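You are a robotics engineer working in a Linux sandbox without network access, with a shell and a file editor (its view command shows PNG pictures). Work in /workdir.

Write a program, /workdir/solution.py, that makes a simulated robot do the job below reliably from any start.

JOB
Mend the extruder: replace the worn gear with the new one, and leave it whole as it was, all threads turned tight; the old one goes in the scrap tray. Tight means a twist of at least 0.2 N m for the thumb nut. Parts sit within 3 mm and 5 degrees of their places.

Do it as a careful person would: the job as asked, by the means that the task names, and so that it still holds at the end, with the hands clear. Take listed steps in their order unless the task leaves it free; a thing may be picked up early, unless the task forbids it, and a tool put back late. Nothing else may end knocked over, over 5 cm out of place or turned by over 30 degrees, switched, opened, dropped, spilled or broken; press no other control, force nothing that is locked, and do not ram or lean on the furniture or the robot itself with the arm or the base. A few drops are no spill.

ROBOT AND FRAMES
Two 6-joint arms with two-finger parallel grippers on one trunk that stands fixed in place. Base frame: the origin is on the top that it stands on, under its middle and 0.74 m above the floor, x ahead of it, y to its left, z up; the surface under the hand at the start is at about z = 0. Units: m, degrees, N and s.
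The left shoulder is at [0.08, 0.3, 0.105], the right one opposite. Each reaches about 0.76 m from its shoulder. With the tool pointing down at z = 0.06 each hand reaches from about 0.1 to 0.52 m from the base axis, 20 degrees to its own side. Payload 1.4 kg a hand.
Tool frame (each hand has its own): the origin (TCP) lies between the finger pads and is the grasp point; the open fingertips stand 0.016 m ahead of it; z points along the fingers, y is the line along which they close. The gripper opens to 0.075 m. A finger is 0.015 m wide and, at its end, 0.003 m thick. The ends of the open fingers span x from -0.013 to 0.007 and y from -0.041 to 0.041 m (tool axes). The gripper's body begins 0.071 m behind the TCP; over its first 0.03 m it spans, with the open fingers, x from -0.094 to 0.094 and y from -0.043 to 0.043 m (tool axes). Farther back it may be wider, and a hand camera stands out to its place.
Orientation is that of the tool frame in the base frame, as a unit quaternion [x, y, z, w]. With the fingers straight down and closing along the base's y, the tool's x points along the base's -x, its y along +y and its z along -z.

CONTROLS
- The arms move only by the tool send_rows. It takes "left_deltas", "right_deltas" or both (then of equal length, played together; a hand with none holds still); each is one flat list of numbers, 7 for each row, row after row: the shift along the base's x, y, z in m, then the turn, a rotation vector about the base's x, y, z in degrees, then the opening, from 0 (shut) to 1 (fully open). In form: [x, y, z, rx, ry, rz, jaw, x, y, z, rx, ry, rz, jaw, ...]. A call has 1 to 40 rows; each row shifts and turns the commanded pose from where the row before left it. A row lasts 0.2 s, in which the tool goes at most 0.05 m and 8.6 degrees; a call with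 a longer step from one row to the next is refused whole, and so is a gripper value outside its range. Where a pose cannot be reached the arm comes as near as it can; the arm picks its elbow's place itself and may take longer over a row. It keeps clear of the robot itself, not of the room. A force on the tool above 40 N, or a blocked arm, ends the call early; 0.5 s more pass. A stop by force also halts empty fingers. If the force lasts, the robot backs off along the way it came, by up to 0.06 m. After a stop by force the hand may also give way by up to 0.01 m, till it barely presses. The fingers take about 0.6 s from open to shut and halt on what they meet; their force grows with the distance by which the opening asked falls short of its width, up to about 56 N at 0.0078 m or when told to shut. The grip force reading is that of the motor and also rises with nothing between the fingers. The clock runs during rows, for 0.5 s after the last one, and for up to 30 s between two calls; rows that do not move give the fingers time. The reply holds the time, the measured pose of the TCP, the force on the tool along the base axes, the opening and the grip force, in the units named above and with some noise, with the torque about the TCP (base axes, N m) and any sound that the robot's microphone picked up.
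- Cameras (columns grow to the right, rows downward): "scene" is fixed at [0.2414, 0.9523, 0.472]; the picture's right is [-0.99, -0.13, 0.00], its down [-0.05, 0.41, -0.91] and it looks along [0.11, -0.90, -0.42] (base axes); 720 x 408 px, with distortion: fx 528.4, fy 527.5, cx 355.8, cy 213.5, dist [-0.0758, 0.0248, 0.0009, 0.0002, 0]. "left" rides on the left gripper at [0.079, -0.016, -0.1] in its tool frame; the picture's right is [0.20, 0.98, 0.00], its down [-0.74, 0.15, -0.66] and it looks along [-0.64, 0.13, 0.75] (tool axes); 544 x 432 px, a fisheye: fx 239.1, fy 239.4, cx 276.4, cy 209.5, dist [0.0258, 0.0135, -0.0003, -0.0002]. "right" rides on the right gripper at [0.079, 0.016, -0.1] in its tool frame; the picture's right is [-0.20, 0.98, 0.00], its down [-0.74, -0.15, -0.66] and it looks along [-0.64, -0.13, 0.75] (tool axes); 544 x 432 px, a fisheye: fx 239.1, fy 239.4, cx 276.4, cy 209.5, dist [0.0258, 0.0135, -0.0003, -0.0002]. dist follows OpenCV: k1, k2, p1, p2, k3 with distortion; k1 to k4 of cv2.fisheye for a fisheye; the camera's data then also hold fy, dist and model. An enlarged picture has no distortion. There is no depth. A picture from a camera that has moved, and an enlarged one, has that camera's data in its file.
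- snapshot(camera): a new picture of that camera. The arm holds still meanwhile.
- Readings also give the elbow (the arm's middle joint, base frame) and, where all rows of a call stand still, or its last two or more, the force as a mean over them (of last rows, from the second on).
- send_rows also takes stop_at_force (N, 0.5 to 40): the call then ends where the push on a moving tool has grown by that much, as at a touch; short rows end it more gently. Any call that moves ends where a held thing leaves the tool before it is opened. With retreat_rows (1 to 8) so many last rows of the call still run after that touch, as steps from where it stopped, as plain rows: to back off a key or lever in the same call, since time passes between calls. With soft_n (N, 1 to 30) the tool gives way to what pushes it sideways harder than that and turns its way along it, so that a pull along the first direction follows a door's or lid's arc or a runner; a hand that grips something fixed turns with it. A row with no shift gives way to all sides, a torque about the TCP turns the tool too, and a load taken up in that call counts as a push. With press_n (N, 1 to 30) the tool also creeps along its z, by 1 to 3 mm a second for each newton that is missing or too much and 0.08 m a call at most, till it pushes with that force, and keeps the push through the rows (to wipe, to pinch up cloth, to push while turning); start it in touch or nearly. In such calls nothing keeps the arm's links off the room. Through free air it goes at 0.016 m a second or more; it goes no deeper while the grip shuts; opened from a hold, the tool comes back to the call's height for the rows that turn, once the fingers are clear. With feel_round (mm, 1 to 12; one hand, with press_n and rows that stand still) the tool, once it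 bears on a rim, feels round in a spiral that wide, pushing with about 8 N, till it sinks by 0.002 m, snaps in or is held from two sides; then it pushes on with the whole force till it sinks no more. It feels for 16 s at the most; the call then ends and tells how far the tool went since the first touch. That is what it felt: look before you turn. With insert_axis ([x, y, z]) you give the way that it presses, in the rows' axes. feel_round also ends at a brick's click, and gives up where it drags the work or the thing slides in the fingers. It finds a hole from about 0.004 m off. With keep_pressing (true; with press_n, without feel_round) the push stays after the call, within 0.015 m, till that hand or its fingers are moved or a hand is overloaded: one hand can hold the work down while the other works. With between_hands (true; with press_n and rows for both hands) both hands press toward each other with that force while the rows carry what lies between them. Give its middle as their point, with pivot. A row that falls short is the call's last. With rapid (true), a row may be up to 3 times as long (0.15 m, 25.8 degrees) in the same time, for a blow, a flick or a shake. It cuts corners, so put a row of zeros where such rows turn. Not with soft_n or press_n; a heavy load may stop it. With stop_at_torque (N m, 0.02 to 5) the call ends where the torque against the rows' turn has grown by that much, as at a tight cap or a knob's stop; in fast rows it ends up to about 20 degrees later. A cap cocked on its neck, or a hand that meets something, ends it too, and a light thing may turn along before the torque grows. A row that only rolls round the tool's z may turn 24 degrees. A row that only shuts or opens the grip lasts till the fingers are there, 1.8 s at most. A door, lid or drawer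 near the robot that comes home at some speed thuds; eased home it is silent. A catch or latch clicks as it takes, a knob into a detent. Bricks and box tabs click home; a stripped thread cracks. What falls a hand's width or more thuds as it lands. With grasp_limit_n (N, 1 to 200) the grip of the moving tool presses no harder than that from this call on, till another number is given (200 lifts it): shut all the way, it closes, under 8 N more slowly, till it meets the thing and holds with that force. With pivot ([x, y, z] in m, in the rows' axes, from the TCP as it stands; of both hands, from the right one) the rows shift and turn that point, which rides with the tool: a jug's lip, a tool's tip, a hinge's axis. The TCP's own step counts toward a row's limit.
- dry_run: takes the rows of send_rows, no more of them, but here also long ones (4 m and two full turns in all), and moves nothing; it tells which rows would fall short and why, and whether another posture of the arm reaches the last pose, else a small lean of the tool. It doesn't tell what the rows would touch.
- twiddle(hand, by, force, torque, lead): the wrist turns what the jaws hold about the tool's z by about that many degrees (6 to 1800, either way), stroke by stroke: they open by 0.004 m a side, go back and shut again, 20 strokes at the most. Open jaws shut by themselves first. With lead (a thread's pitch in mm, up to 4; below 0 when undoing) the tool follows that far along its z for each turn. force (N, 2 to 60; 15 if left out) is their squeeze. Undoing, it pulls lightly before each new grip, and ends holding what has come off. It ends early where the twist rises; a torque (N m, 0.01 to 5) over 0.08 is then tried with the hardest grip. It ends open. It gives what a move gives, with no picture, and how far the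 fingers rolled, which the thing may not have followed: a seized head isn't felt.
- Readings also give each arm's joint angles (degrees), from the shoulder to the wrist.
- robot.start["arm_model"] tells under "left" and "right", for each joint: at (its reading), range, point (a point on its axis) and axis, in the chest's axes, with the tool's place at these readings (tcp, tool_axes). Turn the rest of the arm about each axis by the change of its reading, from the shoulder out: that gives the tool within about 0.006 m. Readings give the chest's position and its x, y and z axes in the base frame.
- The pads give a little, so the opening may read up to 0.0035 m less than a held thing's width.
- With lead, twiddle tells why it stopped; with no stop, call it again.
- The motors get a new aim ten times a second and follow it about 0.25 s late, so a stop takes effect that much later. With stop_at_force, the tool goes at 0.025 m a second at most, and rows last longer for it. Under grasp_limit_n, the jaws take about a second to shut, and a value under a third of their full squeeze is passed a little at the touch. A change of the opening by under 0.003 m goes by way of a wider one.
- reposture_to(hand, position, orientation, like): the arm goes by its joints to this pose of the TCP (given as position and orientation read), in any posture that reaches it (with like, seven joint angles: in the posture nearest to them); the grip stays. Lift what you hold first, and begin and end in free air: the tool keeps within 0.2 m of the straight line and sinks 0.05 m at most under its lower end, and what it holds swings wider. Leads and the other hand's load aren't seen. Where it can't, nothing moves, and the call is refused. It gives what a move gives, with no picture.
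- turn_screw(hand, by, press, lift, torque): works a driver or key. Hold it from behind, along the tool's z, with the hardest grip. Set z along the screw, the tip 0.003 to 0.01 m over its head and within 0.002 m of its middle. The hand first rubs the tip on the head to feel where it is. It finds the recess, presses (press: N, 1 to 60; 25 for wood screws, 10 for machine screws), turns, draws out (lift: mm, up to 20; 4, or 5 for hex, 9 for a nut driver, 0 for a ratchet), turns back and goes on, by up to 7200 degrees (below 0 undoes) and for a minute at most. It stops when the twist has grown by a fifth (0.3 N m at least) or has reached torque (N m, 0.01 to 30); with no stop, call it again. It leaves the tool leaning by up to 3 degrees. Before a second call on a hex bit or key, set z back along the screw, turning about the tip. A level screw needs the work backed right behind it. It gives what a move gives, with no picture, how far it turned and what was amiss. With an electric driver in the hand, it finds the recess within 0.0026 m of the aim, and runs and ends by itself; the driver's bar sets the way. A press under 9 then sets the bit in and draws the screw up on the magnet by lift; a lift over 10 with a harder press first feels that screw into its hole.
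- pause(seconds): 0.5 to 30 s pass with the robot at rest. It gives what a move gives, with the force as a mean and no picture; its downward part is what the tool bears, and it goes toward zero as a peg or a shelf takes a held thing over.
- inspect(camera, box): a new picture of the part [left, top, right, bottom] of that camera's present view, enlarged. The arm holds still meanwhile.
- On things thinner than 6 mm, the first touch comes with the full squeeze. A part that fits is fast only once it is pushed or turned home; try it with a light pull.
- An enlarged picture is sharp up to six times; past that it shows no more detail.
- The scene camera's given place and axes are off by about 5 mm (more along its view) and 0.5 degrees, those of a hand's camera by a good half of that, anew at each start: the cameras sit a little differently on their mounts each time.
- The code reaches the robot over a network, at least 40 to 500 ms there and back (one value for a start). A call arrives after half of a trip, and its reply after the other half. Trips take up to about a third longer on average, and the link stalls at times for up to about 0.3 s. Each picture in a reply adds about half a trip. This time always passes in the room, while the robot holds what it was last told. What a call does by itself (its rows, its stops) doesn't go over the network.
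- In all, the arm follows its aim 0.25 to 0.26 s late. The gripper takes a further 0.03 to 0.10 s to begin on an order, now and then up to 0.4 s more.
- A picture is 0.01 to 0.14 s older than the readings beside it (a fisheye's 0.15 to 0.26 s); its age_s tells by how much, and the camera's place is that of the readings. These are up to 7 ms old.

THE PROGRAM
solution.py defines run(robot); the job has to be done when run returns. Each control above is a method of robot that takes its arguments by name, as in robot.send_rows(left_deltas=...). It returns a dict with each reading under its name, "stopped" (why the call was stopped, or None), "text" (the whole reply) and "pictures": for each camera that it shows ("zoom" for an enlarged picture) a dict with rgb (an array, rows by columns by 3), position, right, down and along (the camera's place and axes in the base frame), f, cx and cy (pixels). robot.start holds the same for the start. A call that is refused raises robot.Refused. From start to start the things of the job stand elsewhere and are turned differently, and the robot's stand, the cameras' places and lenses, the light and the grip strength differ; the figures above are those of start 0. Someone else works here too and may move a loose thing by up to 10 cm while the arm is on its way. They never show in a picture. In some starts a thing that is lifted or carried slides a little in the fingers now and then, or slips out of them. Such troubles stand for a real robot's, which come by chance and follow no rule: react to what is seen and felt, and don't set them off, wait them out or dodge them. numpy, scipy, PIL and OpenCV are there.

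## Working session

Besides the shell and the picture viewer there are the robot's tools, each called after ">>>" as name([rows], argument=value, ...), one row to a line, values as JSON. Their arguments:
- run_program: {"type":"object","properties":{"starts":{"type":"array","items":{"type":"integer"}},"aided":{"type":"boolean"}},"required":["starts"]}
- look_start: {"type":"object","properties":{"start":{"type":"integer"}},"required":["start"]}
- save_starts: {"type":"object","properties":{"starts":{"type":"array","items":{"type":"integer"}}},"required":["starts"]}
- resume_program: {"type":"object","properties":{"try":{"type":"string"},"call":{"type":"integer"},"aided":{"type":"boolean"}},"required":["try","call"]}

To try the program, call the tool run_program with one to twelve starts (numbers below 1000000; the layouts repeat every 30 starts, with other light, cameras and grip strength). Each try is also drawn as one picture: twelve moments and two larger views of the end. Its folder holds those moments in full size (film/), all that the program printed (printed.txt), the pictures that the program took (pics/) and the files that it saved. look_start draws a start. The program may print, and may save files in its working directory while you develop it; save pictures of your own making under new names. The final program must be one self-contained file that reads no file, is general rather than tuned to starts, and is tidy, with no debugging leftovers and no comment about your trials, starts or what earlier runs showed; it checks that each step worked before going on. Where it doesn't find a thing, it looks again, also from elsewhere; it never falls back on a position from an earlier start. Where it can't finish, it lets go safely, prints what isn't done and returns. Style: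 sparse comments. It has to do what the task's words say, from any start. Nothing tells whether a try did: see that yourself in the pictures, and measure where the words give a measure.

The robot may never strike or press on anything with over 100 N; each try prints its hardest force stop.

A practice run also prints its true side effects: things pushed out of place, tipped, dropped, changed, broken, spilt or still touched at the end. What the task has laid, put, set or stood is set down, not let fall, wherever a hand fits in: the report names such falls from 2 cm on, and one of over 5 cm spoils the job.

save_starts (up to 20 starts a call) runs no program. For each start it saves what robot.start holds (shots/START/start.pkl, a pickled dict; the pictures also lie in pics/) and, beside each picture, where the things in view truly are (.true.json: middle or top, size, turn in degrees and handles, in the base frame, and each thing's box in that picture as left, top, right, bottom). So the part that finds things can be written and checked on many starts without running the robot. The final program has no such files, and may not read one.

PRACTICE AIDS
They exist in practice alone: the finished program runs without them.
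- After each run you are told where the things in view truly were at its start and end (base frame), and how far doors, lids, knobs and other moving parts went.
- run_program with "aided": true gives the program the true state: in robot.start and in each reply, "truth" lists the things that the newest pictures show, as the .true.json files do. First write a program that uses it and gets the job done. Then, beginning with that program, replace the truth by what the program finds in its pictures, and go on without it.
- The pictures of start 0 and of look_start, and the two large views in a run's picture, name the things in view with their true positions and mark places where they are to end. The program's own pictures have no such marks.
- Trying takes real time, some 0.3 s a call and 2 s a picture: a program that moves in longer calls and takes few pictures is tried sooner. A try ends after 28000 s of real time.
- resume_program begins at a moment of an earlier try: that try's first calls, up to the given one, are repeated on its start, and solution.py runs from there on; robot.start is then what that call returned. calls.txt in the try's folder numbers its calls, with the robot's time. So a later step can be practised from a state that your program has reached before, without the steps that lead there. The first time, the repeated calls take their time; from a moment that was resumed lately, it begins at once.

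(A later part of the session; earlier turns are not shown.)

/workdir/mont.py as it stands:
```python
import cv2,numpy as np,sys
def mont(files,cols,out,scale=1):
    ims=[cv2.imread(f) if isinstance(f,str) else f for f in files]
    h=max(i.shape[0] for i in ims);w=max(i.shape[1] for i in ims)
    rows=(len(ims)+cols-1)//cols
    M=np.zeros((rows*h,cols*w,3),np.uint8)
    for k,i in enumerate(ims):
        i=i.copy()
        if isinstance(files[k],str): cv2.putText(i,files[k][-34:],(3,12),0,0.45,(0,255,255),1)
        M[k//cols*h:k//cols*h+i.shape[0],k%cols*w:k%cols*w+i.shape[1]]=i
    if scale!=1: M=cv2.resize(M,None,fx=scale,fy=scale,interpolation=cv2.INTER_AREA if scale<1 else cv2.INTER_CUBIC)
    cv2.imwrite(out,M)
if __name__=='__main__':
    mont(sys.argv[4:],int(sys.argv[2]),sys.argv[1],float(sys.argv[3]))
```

View /workdir/v/a.jpg

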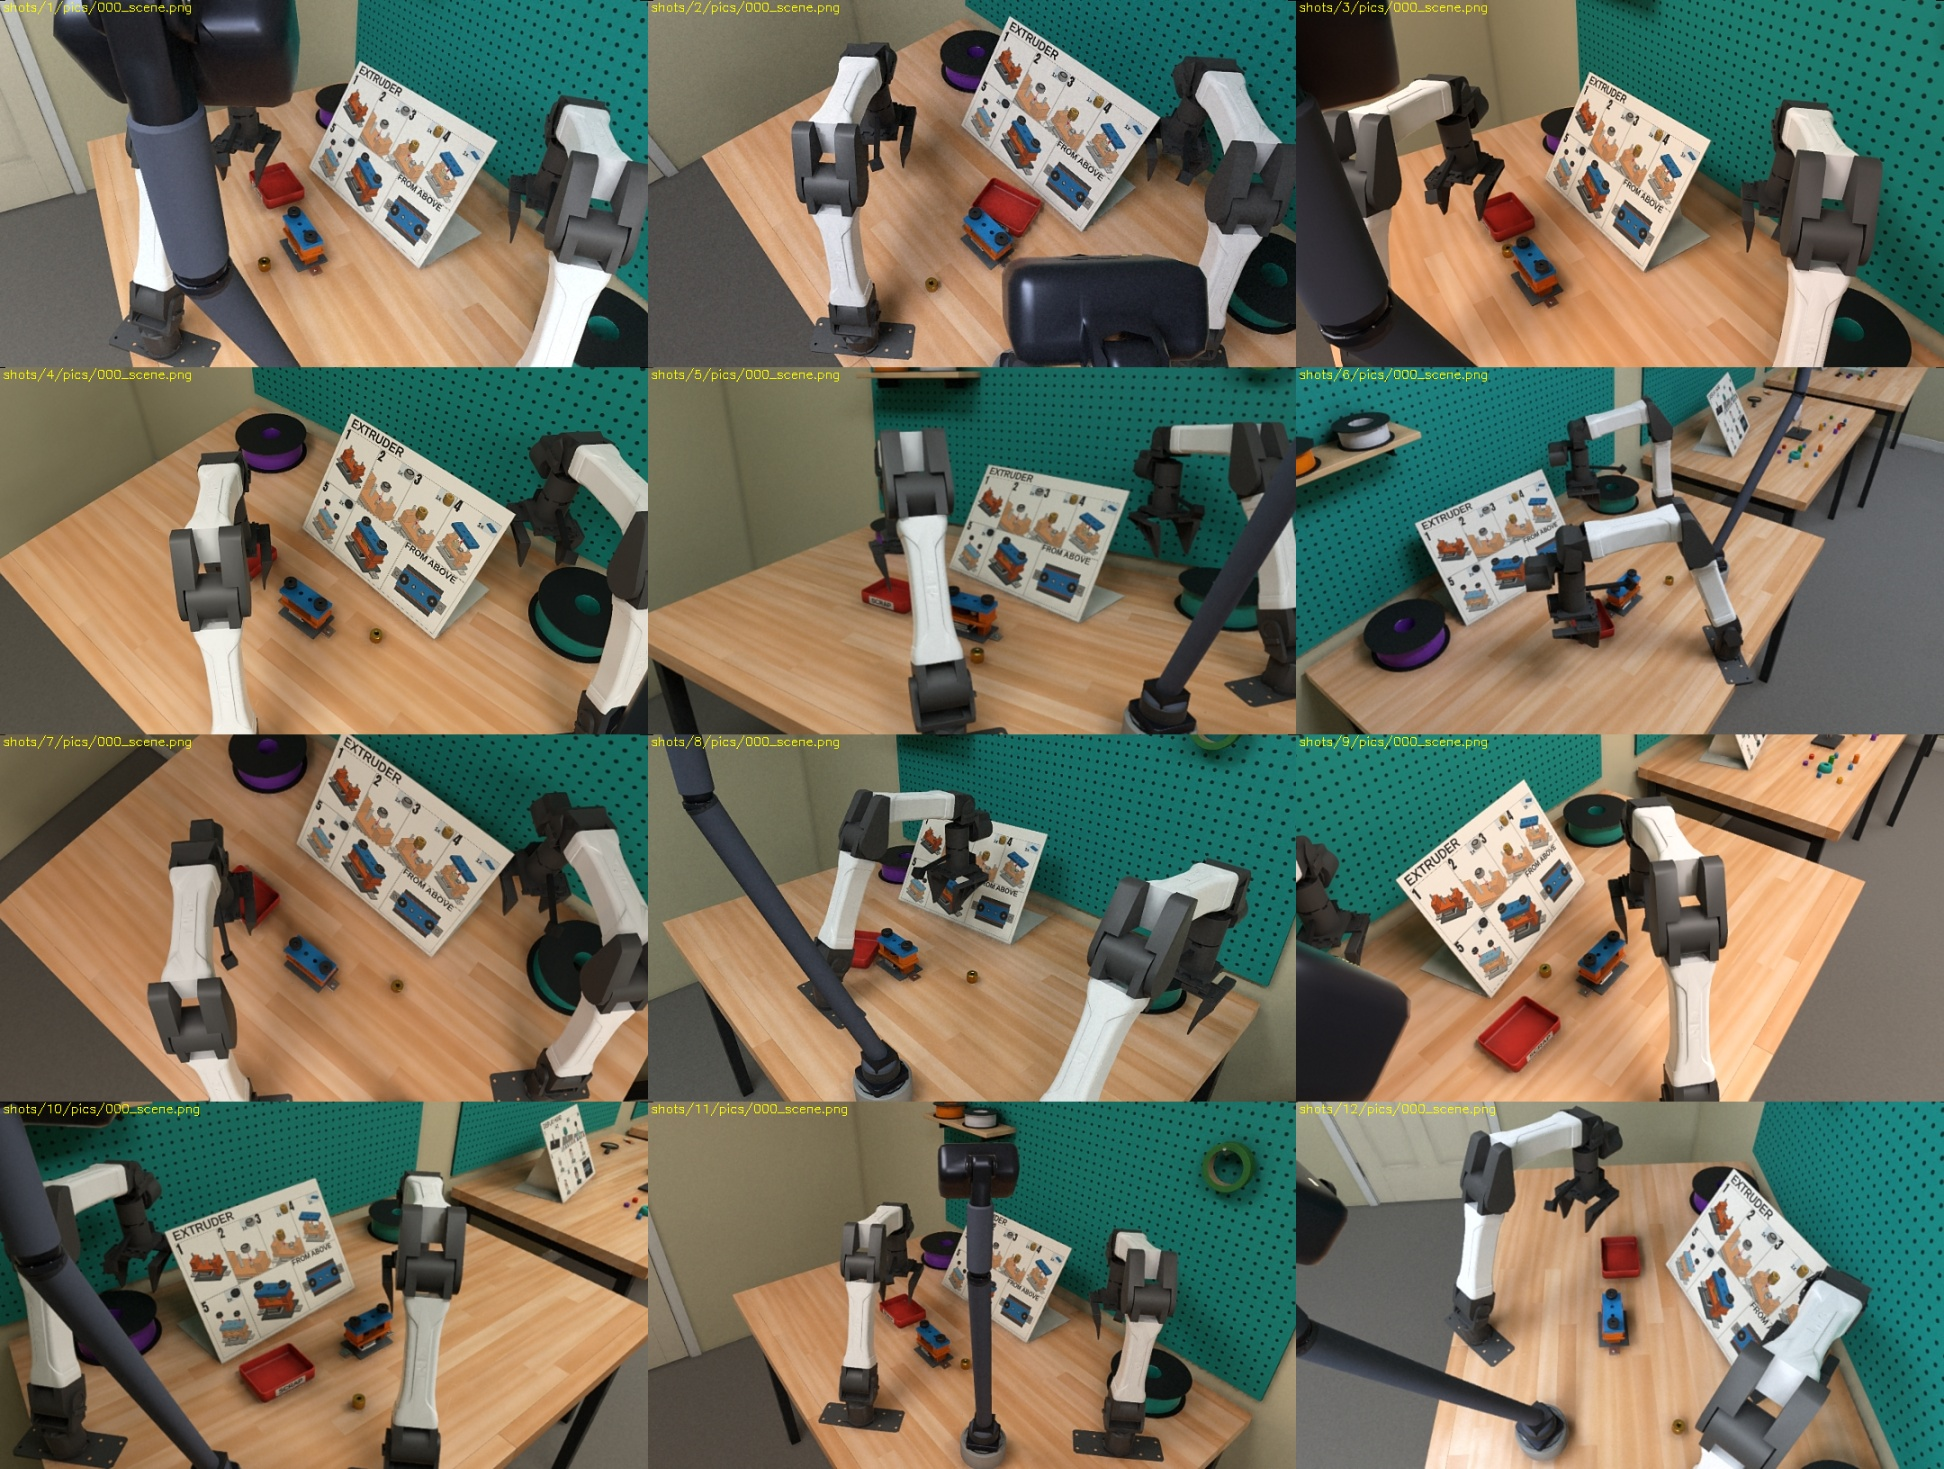

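View /workdir/v/b.jpg

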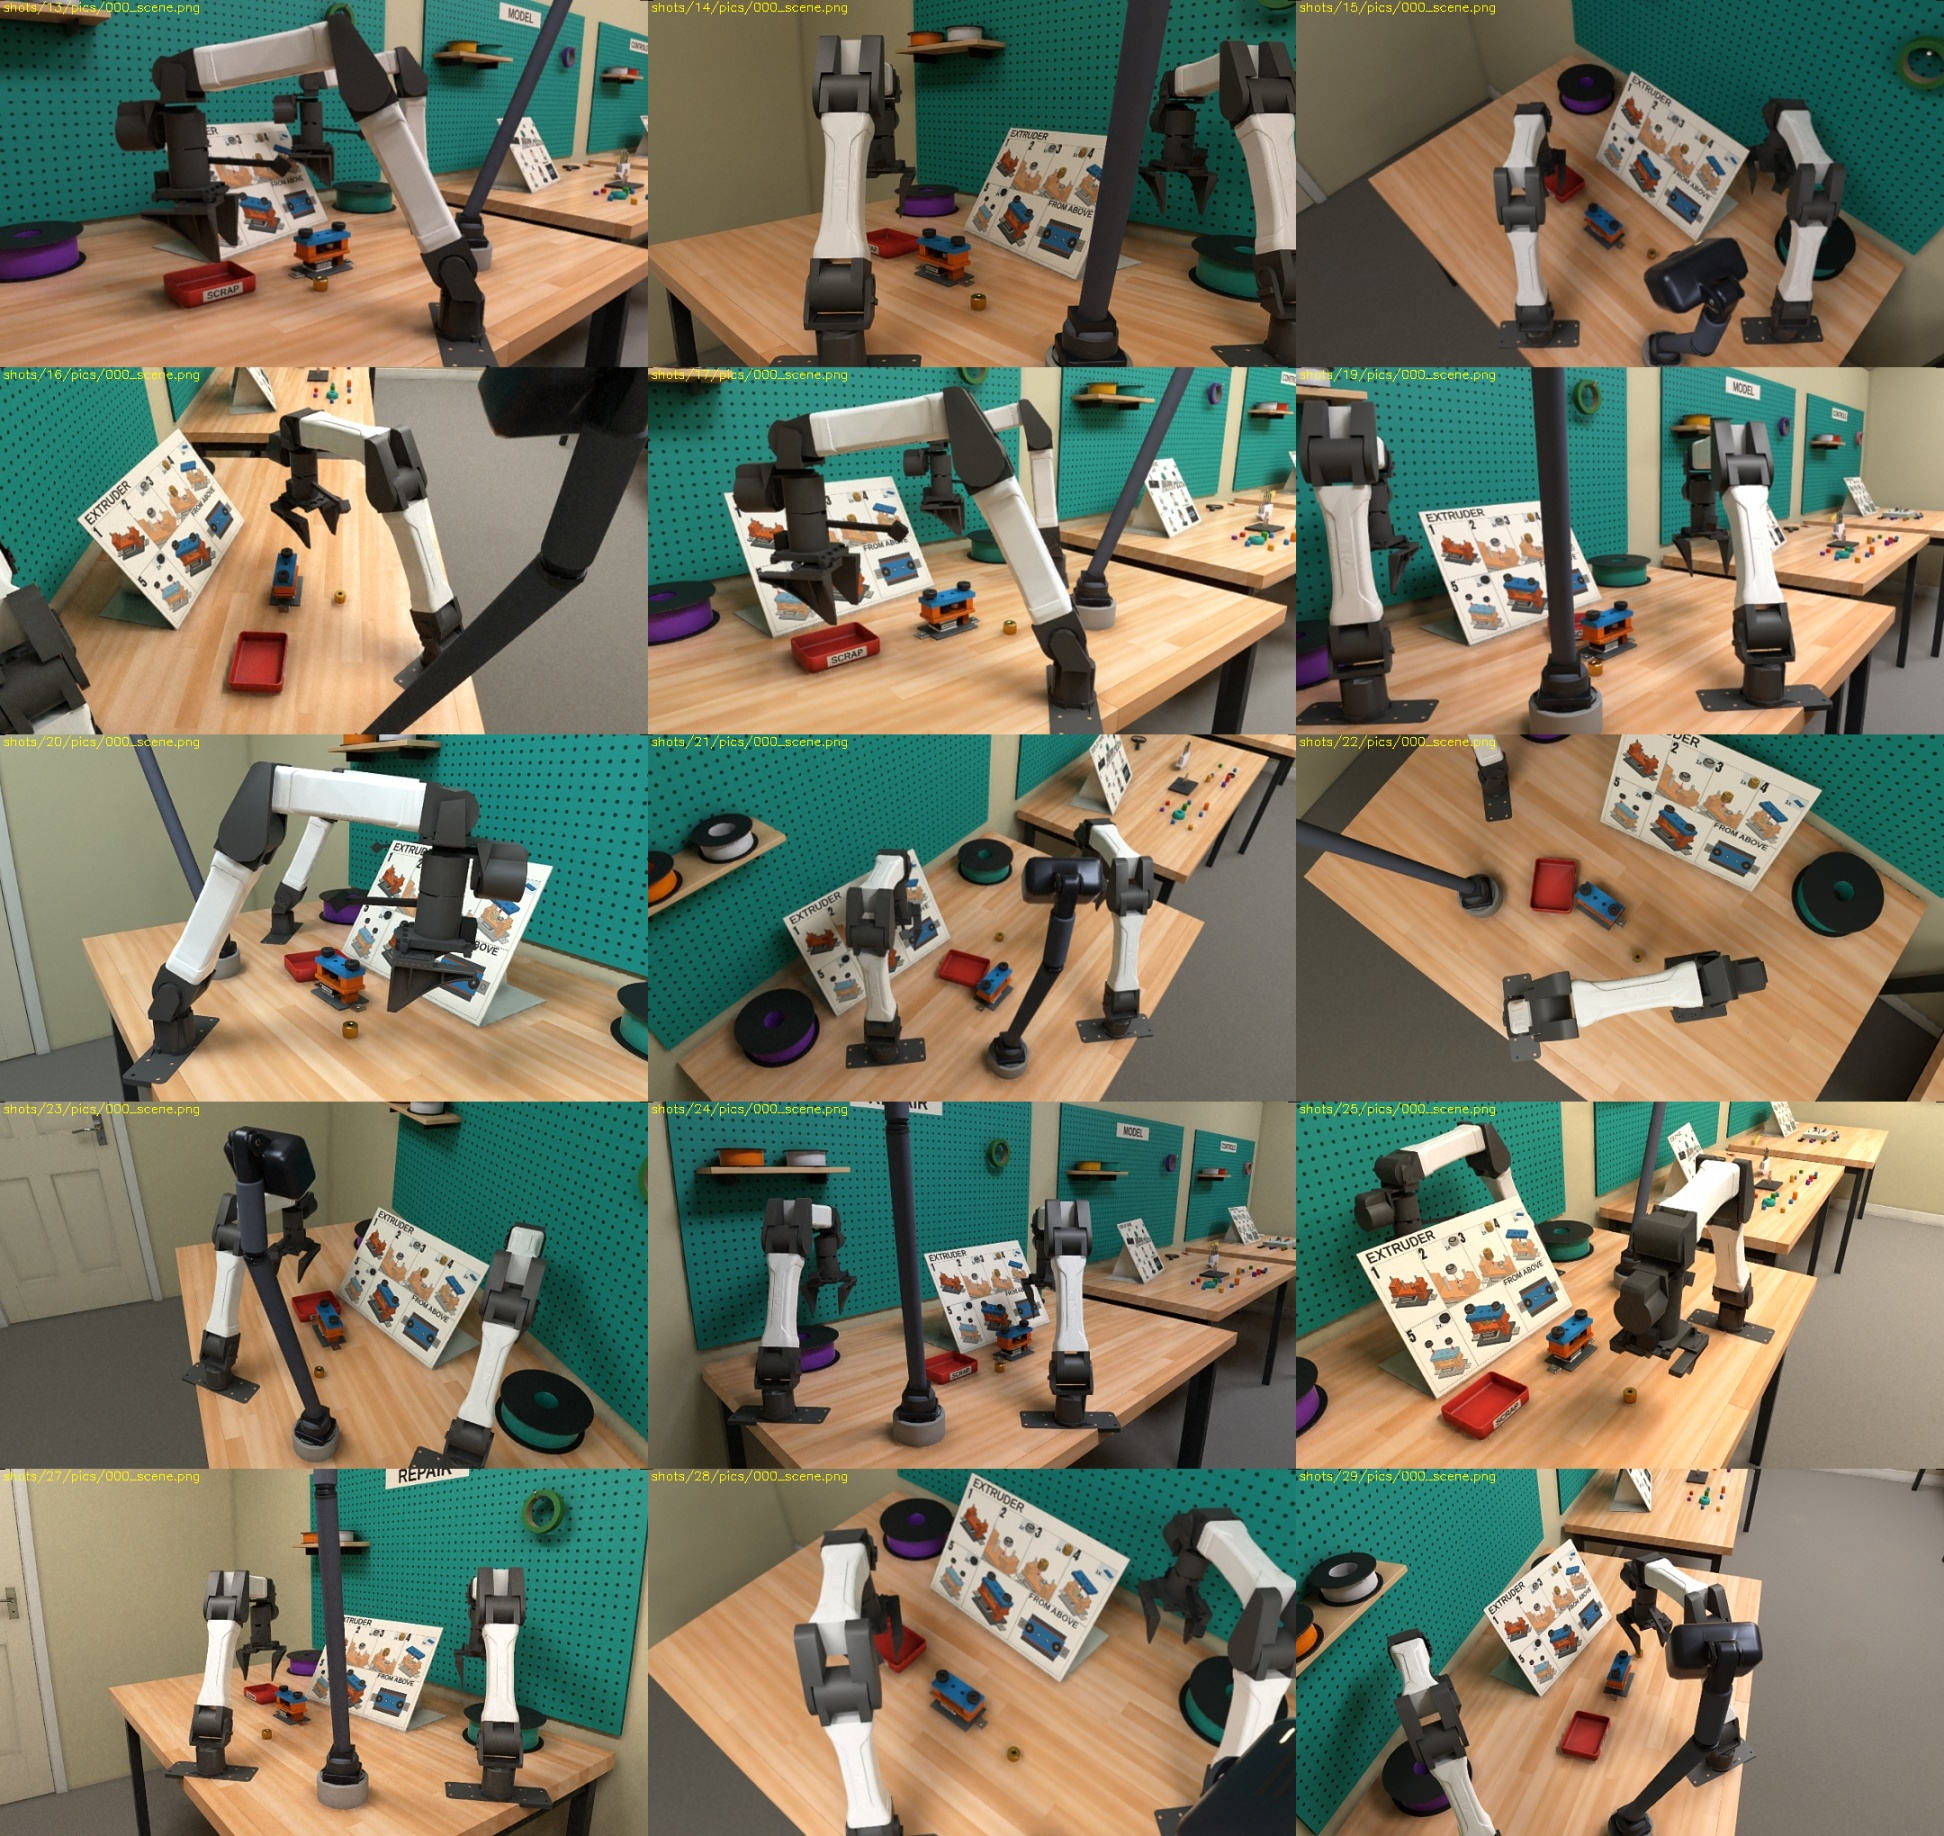

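```bash
cd /workdir; cat > solution.py <<'E'
import numpy as np, cv2
def run(robot):
    print([a for a in dir(robot) if not a.startswith('_')])
    tr=robot.start['truth']
    print(tr)
    p=robot.start['pictures']['scene']
    def proj(X):
        d=np.array(X)-p['position']
        v=np.array([d@p['right'],d@p['down'],d@p['along']])
        uv,_=cv2.projectPoints(v[None],np.zeros(3),np.zeros(3),np.array([[p['f'],0,p['cx']],[0,p['fy'],p['cy']],[0,0,1]]),p['dist'])
        return uv.ravel(),v[2]
    T={t['name']:t for t in (tr if isinstance(tr,list) else tr['things']) if 'centre' in t}
    for n,r in [('leaflet',0.22),('extruder cover',0.1),('new gear',0.05)]:
        c=np.array(T[n]['centre'])
        if n=='extruder cover': c[2]=0.045
        uv,z=proj(c); h=r*p['f']/z
        o=robot.inspect(camera='scene',box=[int(uv[0]-h),int(uv[1]-h*.75),int(uv[0]+h),int(uv[1]+h*.75)])
        print(o['text'],{k:{a:(b if a!='rgb' else b.shape) for a,b in q.items()} for k,q in o['pictures'].items()})
E
```

```text
(no output)
```

>>> run_program(starts=[25,13], aided=true)

```text
start 25: the program ran to its end; ended at 1 s after 3 calls; force stops 0; side effects: none; picture: runs/003_start25/film.png
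truly, at the start (base frame, m): idler bearing middle [0.336, 0.05, 0.049], turned 180.0 degrees; new gear middle [0.41, 0.227, 0.011], turned 34.0 degrees; extruder cover middle [0.35, 0.05, 0.066], turned -180.0 degrees; thumb nut middle [0.39, 0.05, 0.079], turned -180.0 degrees; thumb nut middle [0.31, 0.05, 0.079], turned -180.0 degrees; worn gear middle [0.362, 0.05, 0.049], turned 180.0 degrees; scrap tray top [0.57, 0.02, 0.004], turned 180.0 degrees; leaflet middle [0.39, -0.17, 0.133], turned 179.0 degrees; scrap tray middle [0.57, 0.02, 0.015], turned 180.0 degrees; filament reel middle [0.8, -0.31, 0.033], turned 180.0 degrees
truly, at the end (base frame, m): idler bearing middle [0.336, 0.05, 0.049], turned 180.0 degrees; new gear middle [0.41, 0.227, 0.011], turned 34.0 degrees; extruder cover middle [0.35, 0.05, 0.066], turned -180.0 degrees; thumb nut middle [0.39, 0.05, 0.079], turned -180.0 degrees; thumb nut middle [0.31, 0.05, 0.079], turned -180.0 degrees; worn gear middle [0.362, 0.05, 0.049], turned 180.0 degrees; scrap tray top [0.57, 0.02, 0.004], turned 180.0 degrees; leaflet middle [0.39, -0.17, 0.133], turned 179.0 degrees; scrap tray middle [0.57, 0.02, 0.015], turned 180.0 degrees; filament reel middle [0.8, -0.31, 0.033], turned 180.0 degrees
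['Refused', 'start']
[{'name': 'idler bearing', 'centre': [0.336, 0.05, 0.049], 'size': [0.022, 0.021, 0.009], 'yaw': 180.0, 'tilt': 0, 'foot_top_z': [0.044, 0.053]}, {'name': 'new gear', 'centre': [0.41, 0.227, 0.011], 'size': [0.025, 0.024, 0.021], 'yaw': 34.0, 'tilt': 0, 'foot_top_z': [0.0, 0.021]}, {'name': 'extruder cover', 'centre': [0.35, 0.05, 0.066], 'size': [0.104, 0.044, 0.01], 'yaw': -180.0, 'tilt': 0, 'foot_top_z': [0.061, 0.071]}, {'name': 'thumb nut', 'centre': [0.39, 0.05, 0.079], 'size': [0.027, 0.027, 0.016], 'yaw': -180.0, 'tilt': 0, 'foot_top_z': [0.071, 0.087]}, {'name': 'thumb nut', 'centre': [0.31, 0.05, 0.079], 'size': [0.027, 0.027, 0.016], 'yaw': -180.0, 'tilt': 0, 'foot_top_z': [0.071, 0.087]}, {'name': 'worn gear', 'centre': [0.362, 0.05, 0.049], 'size': [0.025, 0.024, 0.021], 'yaw': 180.0, 'tilt': 0, 'foot_top_z': [0.038, 0.059]}, {'name': 'scrap tray', 'top': [0.57, 0.02, 0.004], 'size': [0.124, 0.094], 'yaw': 180.0}, {'name': 'leaflet', 'centre': [0.39, -0.17, 0.133], 'size': [0.42, 0.193, 0.265], 'yaw': 179.0, 'tilt': 0, 'foot_top_z': [0.0, 0.265]}, {'name': 'scrap tray', 'centre': [0.57, 0.02, 0.015], 'size': [0.13, 0.1, 0.03], 'yaw': 180.0, 'tilt': 0, 'foot_top_z': [0.0, 0.03]}, {'name': 'filament reel', 'centre': [0.8, -0.31, 0.033], 'size': [0.2, 0.2, 0.065], 'yaw': 180.0, 'tilt': 0, 'foot_top_z': [0.0, 0.065]}]
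2.35 times; it has an f, cx and cy of its own {'zoom': {'position': array([1.0113, 0.5622, 0.5941]), 'right': array([-0.5189,  0.8548,  0.    ]), 'down': array([ 0.4069,  0.247 , -0.8794]), 'along': array([-0.7518, -0.4564, -0.476 ]), 'f': 1242.3, 'cx': 735.7, 'cy': 242.3, 'age_s': 0.035, 'rgb': (411, 720, 3)}}
5.11 times; it has an f, cx and cy of its own {'zoom': {'position': array([1.0113, 0.5622, 0.5941]), 'right': array([-0.5189,  0.8548,  0.    ]), 'down': array([ 0.4069,  0.247 , -0.8794]), 'along': array([-0.7518, -0.4564, -0.476 ]), 'f': 2699.8, 'cx': 620.8, 'cy': -28.1, 'age_s': 0.049, 'rgb': (411, 720, 3)}}
9.03 times; it has an f, cx and cy of its own {'zoom': {'position': array([1.0113, 0.5622, 0.5941]), 'right': array([-0.5189,  0.8548,  0.    ]), 'down': array([ 0.4069,  0.247 , -0.8794]), 'along': array([-0.7518, -0.4564, -0.476 ]), 'f': 4769.9, 'cx': 227.0, 'cy': -792.3, 'age_s': 0.029, 'rgb': (411, 720, 3)}}

start 13: the program ran to its end; ended at 1 s after 3 calls; force stops 0; side effects: none; picture: runs/003_start13/film.png
truly, at the start (base frame, m): idler bearing middle [0.273, 0.061, 0.049], turned -135.0 degrees; new gear middle [0.274, 0.17, 0.011], turned -16.0 degrees; extruder cover middle [0.283, 0.071, 0.066], turned -135.0 degrees; thumb nut middle [0.311, 0.099, 0.079], turned -135.0 degrees; thumb nut middle [0.255, 0.042, 0.079], turned -135.0 degrees; worn gear middle [0.291, 0.079, 0.049], turned -135.0 degrees; scrap tray top [0.46, 0.205, 0.004], turned -135.0 degrees; scrap tray middle [0.46, 0.205, 0.015], turned -135.0 degrees; leaflet middle [0.491, -0.155, 0.133], turned -117.0 degrees; filament reel middle [0.219, -0.502, 0.033], turned -135.0 degrees
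truly, at the end (base frame, m): idler bearing middle [0.273, 0.061, 0.049], turned -135.0 degrees; new gear middle [0.274, 0.17, 0.011], turned -16.0 degrees; extruder cover middle [0.283, 0.071, 0.066], turned -135.0 degrees; thumb nut middle [0.311, 0.099, 0.079], turned -135.0 degrees; thumb nut middle [0.255, 0.042, 0.079], turned -135.0 degrees; worn gear middle [0.291, 0.079, 0.049], turned -135.0 degrees; scrap tray top [0.46, 0.205, 0.004], turned -135.0 degrees; scrap tray middle [0.46, 0.205, 0.015], turned -135.0 degrees; leaflet middle [0.491, -0.155, 0.133], turned -117.0 degrees; filament reel middle [0.219, -0.502, 0.033], turned -135.0 degrees
['Refused', 'start']
[{'name': 'idler bearing', 'centre': [0.273, 0.061, 0.049], 'size': [0.022, 0.021, 0.009], 'yaw': -135.0, 'tilt': 0, 'foot_top_z': [0.044, 0.053]}, {'name': 'new gear', 'centre': [0.274, 0.17, 0.011], 'size': [0.025, 0.024, 0.021], 'yaw': -16.0, 'tilt': 0, 'foot_top_z': [0.0, 0.021]}, {'name': 'extruder cover', 'centre': [0.283, 0.071, 0.066], 'size': [0.104, 0.044, 0.01], 'yaw': -135.0, 'tilt': 0, 'foot_top_z': [0.061, 0.071]}, {'name': 'thumb nut', 'centre': [0.311, 0.099, 0.079], 'size': [0.027, 0.027, 0.016], 'yaw': -135.0, 'tilt': 0, 'foot_top_z': [0.071, 0.087]}, {'name': 'thumb nut', 'centre': [0.255, 0.042, 0.079], 'size': [0.027, 0.027, 0.016], 'yaw': -135.0, 'tilt': 0, 'foot_top_z': [0.071, 0.087]}, {'name': 'worn gear', 'centre': [0.291, 0.079, 0.049], 'size': [0.025, 0.024, 0.021], 'yaw': -135.0, 'tilt': 0, 'foot_top_z': [0.038, 0.059]}, {'name': 'scrap tray', 'top': [0.46, 0.205, 0.004], 'size': [0.124, 0.094], 'yaw': -135.0}, {'name': 'scrap tray', 'centre': [0.46, 0.205, 0.015], 'size': [0.13, 0.1, 0.03], 'yaw': -135.0, 'tilt': 0, 'foot_top_z': [0.0, 0.03]}, {'name': 'leaflet',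 'centre': [0.491, -0.155, 0.133], 'size': [0.42, 0.193, 0.265], 'yaw': -117.0, 'tilt': 0, 'foot_top_z': [0.0, 0.265]}, {'name': 'filament reel', 'centre': [0.219, -0.502, 0.033], 'size': [0.2, 0.2, 0.065], 'yaw': -135.0, 'tilt': 0, 'foot_top_z': [0.0, 0.065]}]
2.66 times; it has an f, cx and cy of its own {'zoom': {'position': array([0.1832, 0.9394, 0.3238]), 'right': array([-0.993 , -0.1183,  0.    ]), 'down': array([-0.0231,  0.1938, -0.9808]), 'along': array([ 0.116 , -0.9739, -0.1951]), 'f': 1403.0, 'cx': 580.0, 'cy': 246.4, 'age_s': 0.046, 'rgb': (411, 720, 3)}}
4.70 times; it has an f, cx and cy of its own {'zoom': {'position': array([0.1832, 0.9394, 0.3238]), 'right': array([-0.993 , -0.1183,  0.    ]), 'down': array([-0.0231,  0.1938, -0.9808]), 'along': array([ 0.116 , -0.9739, -0.1951]), 'f': 2484.7, 'cx': 354.2, 'cy': -73.1, 'age_s': 0.032, 'rgb': (411, 720, 3)}}
8.49 times; it has an f, cx and cy of its own {'zoom': {'position': array([0.1832, 0.9394, 0.3238]), 'right': array([-0.993 , -0.1183,  0.    ]), 'down': array([-0.0231,  0.1938, -0.9808]), 'along': array([ 0.116 , -0.9739, -0.1951]), 'f': 4486.8, 'cx': 358.1, 'cy': -643.1, 'age_s': 0.042, 'rgb': (411, 720, 3)}}
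```

```bash
cd /workdir; ls -R runs/003_start25; cat runs/003_start25/calls.txt; python3 mont.py v/a.jpg 2 1.3 runs/003_start25/pics/*zoom*.png runs/003_start13/pics/*zoom*.png
```

```text
runs/003_start25:
calls.txt
film
film.png
pics
printed.txt
solution.py

runs/003_start25/film:
00_0s.png
01_0s.png
02_0s.png
03_0s.png
04_0s.png
05_0s.png
06_1s.png
07_1s.png
08_1s.png
09_1s.png
10_1s.png
11_1s.png

runs/003_start25/pics:
000_left.json
000_left.png
000_right.json
000_right.png
000_scene.json
000_scene.png
001_zoom.json
001_zoom.png
002_zoom.json
002_zoom.png
003_zoom.json
003_zoom.png
1 0.1 s inspect
2 0.4 s inspect
3 0.7 s inspect
```

View /workdir/v/a.jpg

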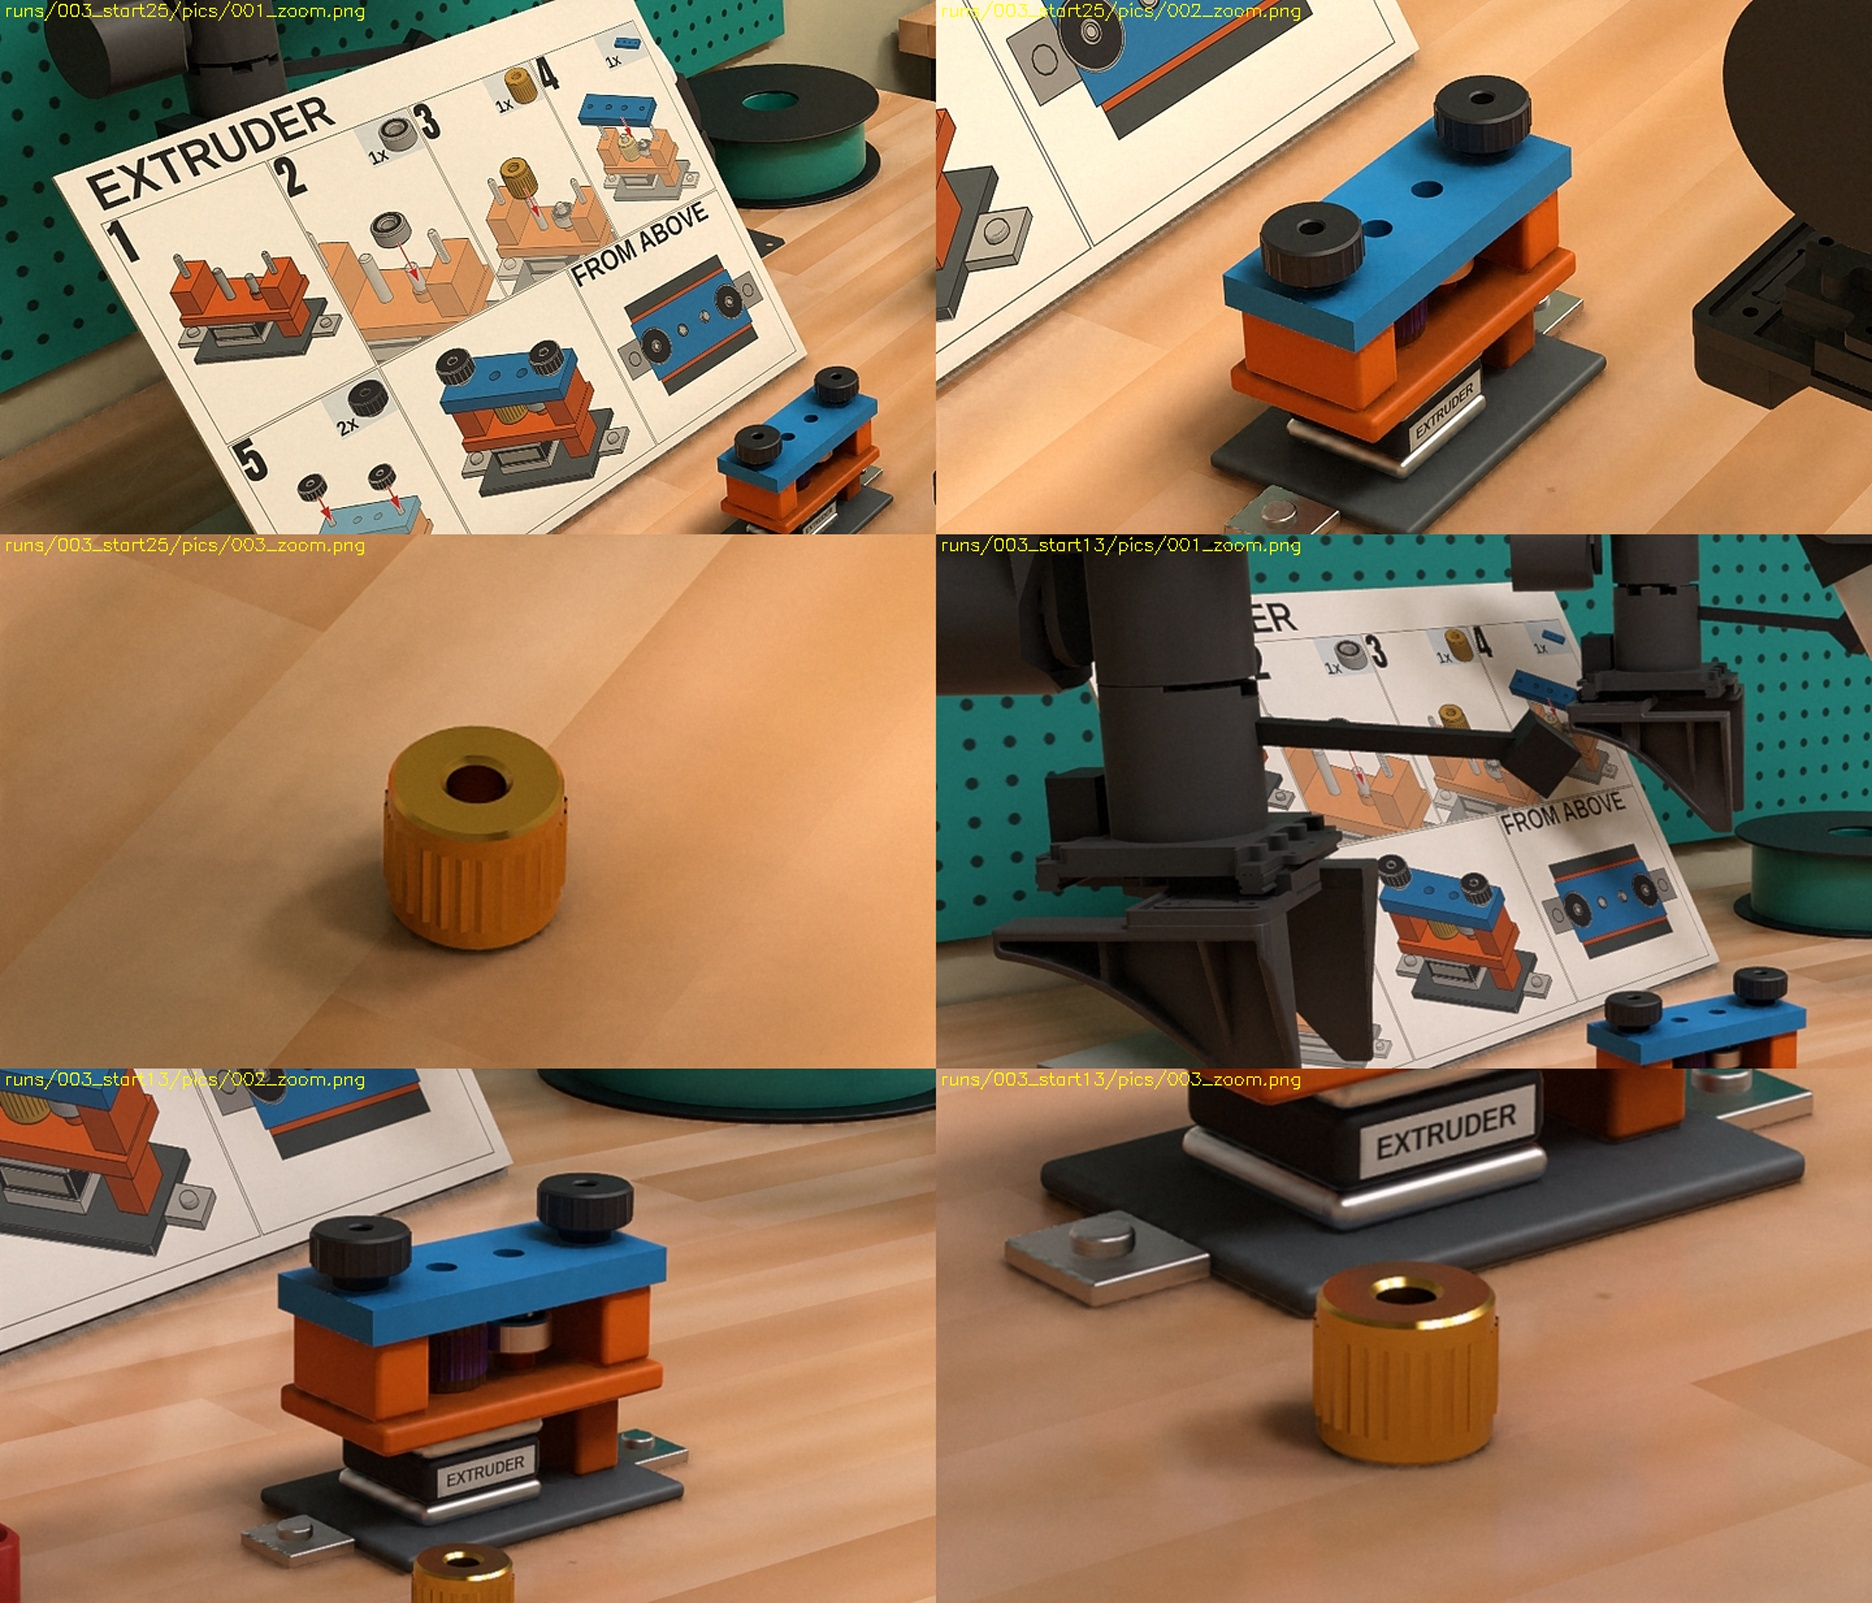

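```bash
cd /workdir
cat > devlog.py <<'E'

import pickle as _pk, time as _tm
class _Logged:
    def __init__(self, robot):
        self._r = robot; self.start = robot.start; self.Refused = robot.Refused
        self._log = [('start', {}, self._slim(robot.start))]
    def _slim(self, o):
        o = dict(o)
        if o.get('pictures'):
            o['pictures'] = {k: {a: b for a, b in p.items() if a != 'rgb'} for k, p in o['pictures'].items()}
        return o
    def __getattr__(self, name):
        f = getattr(self._r, name)
        def g(**kw):
            o = f(**kw)
            self._log.append((name, kw, self._slim(o)))
            return o
        return g
    def _save(self):
        _pk.dump(self._log, open('log.pkl', 'wb'))
_run = run
def run(robot):
    r = _Logged(robot)
    try:
        _run(r)
    finally:
        r._save()
E
cat > ex1.py <<'E'
import numpy as np, cv2
from scipy.spatial.transform import Rotation as Rot
DOWN=Rot.from_quat([0,1,0,0])
def ori(yaw): return Rot.from_euler('z',yaw,degrees=True)*DOWN
def run(robot):
    o=robot.start
    def move(p,R,jaw,**kw):
        nonlocal o
        d=np.array(p)-o['left_position']; rv=(R*Rot.from_quat(o['left_orientation']).inv()).as_rotvec(degrees=True)
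        n=int(max(np.linalg.norm(d)/0.025,np.linalg.norm(rv)/7))+1
        o=robot.send_rows(left_deltas=[float(x) for x in list(d/n)+list(rv/n)+[jaw]]*n,**kw)
        print(np.round(np.array(o['left_position'])-p,4),np.round((Rot.from_quat(o['left_orientation'])*R.inv()).as_rotvec(degrees=True),1),o['left_contact_force'],o['stopped'],list(o.get('pictures',{})))
    def step(d):
        nonlocal o
        o=robot.send_rows(left_deltas=list(d)+[0,0,0,0.6])
        print(d,o['left_position'],o['left_contact_force'],o['left_joint angles'])
    c=np.array([0.354,0.141,0.13])
    move(c,ori(45),0.6)
    print(o['text'])
    step([0,0,0]);step([0,0,0])
    print(robot.snapshot(camera='left')['text'])
    z=robot.inspect(camera='left',box=[150,40,400,240]); print(z['text'],list(z))
    z=robot.inspect(camera='left',box=[0,0,544,432]); print(z['text'])
    z=robot.inspect(camera='scene',box=[180,200,360,340])
    for i in range(6): step([0.001,0,0])
    for i in range(6): step([-0.001,0,0])
    for i in range(6): step([0,0.001,0])
    for i in range(6): step([0,-0.001,0])
    for i in range(6): step([0,0,-0.001])
    for i in range(6): step([0,0,0.001])
    move(c,ori(-45),0.6)
    robot.snapshot(camera='left')
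    z=robot.inspect(camera='left',box=[150,40,400,240])
    z=robot.inspect(camera='scene',box=[180,200,360,340])
    print(robot.dry_run(left_deltas=[0.2,0,0,0,0,0,1]))
E
cat ex1.py devlog.py > solution.py
```

```text
(no output)
```

>>> run_program(starts=[3], aided=true)

```text
start 3: the program ran to its end; ended at 35 s after 48 calls; force stops 0; side effects: none; picture: runs/004_start3/film.png
truly, at the start (base frame, m): new gear middle [0.424, 0.227, 0.011], turned 143.0 degrees; extruder cover middle [0.354, 0.141, 0.066], turned -135.0 degrees; thumb nut middle [0.382, 0.17, 0.079], turned -135.0 degrees; thumb nut middle [0.325, 0.113, 0.079], turned -135.0 degrees; worn gear middle [0.362, 0.15, 0.049], turned -135.0 degrees; scrap tray top [0.53, 0.276, 0.004], turned -135.0 degrees; scrap tray middle [0.53, 0.276, 0.015], turned -135.0 degrees; filament reel middle [0.29, -0.431, 0.033], turned -135.0 degrees; leaflet middle [0.636, 0.017, 0.133], turned -134.0 degrees
truly, at the end (base frame, m): new gear middle [0.424, 0.227, 0.011], turned 143.0 degrees; extruder cover middle [0.354, 0.141, 0.066], turned -135.0 degrees; thumb nut middle [0.382, 0.17, 0.079], turned -135.0 degrees; thumb nut middle [0.325, 0.113, 0.079], turned -135.0 degrees; scrap tray top [0.53, 0.276, 0.004], turned -135.0 degrees; filament reel middle [0.29, -0.431, 0.033], turned -135.0 degrees; scrap tray middle [0.53, 0.276, 0.015], turned -135.0 degrees; leaflet middle [0.636, 0.017, 0.133], turned -134.0 degrees
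 66.4]
[0, 0, -0.001] [0.3533, 0.1408, 0.1247] [1.7, -0.7, 0.7] [21.4, 17.1, 0.0, 85.0, 78.2, 89.8, 66.5]
[0, 0, -0.001] [0.3538, 0.1406, 0.1244] [0.5, 0.2, 1.6] [21.4, 17.1, 0.0, 85.0, 78.0, 89.8, 66.5]
[0, 0, 0.001] [0.3539, 0.1411, 0.1245] [-0.7, 0.6, -1.2] [21.4, 17.1, 0.0, 85.0, 78.0, 89.8, 66.5]
[0, 0, 0.001] [0.3541, 0.1411, 0.1256] [-1.6, 0.7, -1.7] [21.4, 17.1, 0.0, 84.7, 78.2, 89.8, 66.5]
[0, 0, 0.001] [0.3536, 0.141, 0.126] [-0.1, 0.3, -1.4] [21.4, 17.1, 0.0, 84.7, 78.4, 89.8, 66.5]
[0, 0, 0.001] [0.3542, 0.1407, 0.1277] [-4.0, 1.8, -2.9] [21.4, 17.1, 0.0, 84.3, 78.6, 89.8, 66.5]
[0, 0, 0.001] [0.3546, 0.1404, 0.1287] [-2.7, 0.8, -0.8] [21.4, 17.2, 0.0, 84.0, 78.9, 89.8, 66.5]
[0, 0, 0.001] [0.3549, 0.1407, 0.1299] [-3.0, 1.5, -1.6] [21.4, 17.2, 0.0, 83.6, 79.2, 89.8, 66.5]
[-0.001   0.0005 -0.0009] [ 0.1 -0.1  0.1] [-4.2, 4.7, -2.4] None []
{'stopped': None, 'text': 'left hand would fall short: row 1 (row 1: joint 4 at its end (1 is at the shoulder); short by 0.141 m and 0.0 degrees; no clear posture reaches the last pose from here; it does with the tool turned by [0.0, -30.0, 0.0] degrees about the base axes)', 'left hand would fall short': 'row 1 (row 1: joint 4 at its end (1 is at the shoulder); short by 0.141 m and 0.0 degrees; no clear posture reaches the last pose from here; it does with the tool turned by [0.0, -30.0, 0.0] degrees about the base axes)', 'truth': [{'name': 'new gear', 'centre': [0.424, 0.227, 0.011], 'size': [0.025, 0.024, 0.021], 'yaw': 143.0, 'tilt': 0, 'foot_top_z': [0.0, 0.021]}, {'name': 'extruder cover', 'centre': [0.354, 0.141, 0.066], 'size': [0.104, 0.044, 0.01], 'yaw': -135.0, 'tilt': 0, 'foot_top_z': [0.061, 0.071]}, {'name': 'thumb nut', 'centre': [0.382, 0.17, 0.079], 'size': [0.027, 0.027, 0.016], 'yaw': -135.0, 'tilt': 0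, 'foot_top_z': [0.071, 0.087]}, {'name': 'thumb nut', 'centre': [0.325, 0.113, 0.079], 'size': [0.027, 0.027, 0.016], 'yaw': -135.0, 'tilt': 0, 'foot_top_z': [0.071, 0.087]}, {'name': 'scrap tray', 'top': [0.53, 0.276, 0.004], 'size': [0.124, 0.094], 'yaw': -135.0}, {'name': 'filament reel', 'centre': [0.29, -0.431, 0.033], 'size': [0.2, 0.2, 0.065], 'yaw': -135.0, 'tilt': 0, 'foot_top_z': [0.0, 0.065]}, {'name': 'scrap tray', 'centre': [0.53, 0.276, 0.015], 'size': [0.13, 0.1, 0.03], 'yaw': -135.0, 'tilt': 0, 'foot_top_z': [0.0, 0.03]}, {'name': 'leaflet', 'centre': [0.636, 0.017, 0.133], 'size': [0.42, 0.193, 0.265], 'yaw': -134.0, 'tilt': 0, 'foot_top_z': [0.0, 0.265]}], 'pictures': {}}
```

```bash
cd /workdir; d=$(ls -d runs/* | tail -1); ls $d $d/pics; cat $d/pics/*zoom.json
```

```text
runs/004_start3:
calls.txt
film
film.png
log.pkl
pics
printed.txt
solution.py

runs/004_start3/pics:
000_left.json
000_left.png
000_right.json
000_right.png
000_scene.json
000_scene.png
004_left.json
004_left.png
005_zoom.json
005_zoom.png
006_zoom.json
006_zoom.png
007_zoom.json
007_zoom.png
051_left.json
051_left.png
052_zoom.json
052_zoom.png
053_zoom.json
053_zoom.png
{"position": [0.3102, 0.0748, 0.2313], "right": [-0.8351, 0.55, 0.0069], "down": [0.4199, 0.6294, 0.6538], "along": [0.3553, 0.5489, -0.7566], "f": 396.2, "cx": 275.5, "cy": 428.8, "age_s": 0.241}{"position": [0.3102, 0.0748, 0.2313], "right": [-0.8351, 0.55, 0.0069], "down": [0.4199, 0.6294, 0.6538], "along": [0.3553, 0.5489, -0.7566], "f": 126.8, "cx": 271.8, "cy": 271.8, "age_s": 0.241}{"position": [-0.2643, -0.1364, 0.7116], "right": [0.182, -0.9833, 0.0], "down": [-0.5758, -0.1066, -0.8106], "along": [0.7971, 0.1476, -0.5856], "f": 1532.3, "cx": 611.9, "cy": 39.6, "age_s": 0.027}{"position": [0.2855, 0.1854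, 0.2307], "right": [0.5496, 0.8355, 0.0016], "down": [0.6293, -0.4151, 0.657], "along": [0.5495, -0.3601, -0.7539], "f": 396.2, "cx": 275.5, "cy": 428.8, "age_s": 0.222}{"position": [-0.2643, -0.1364, 0.7116], "right": [0.182, -0.9833, 0.0], "down": [-0.5758, -0.1066, -0.8106], "along": [0.7971, 0.1476, -0.5856], "f": 1532.3, "cx": 611.9, "cy": 39.6, "age_s": 0.028}
```

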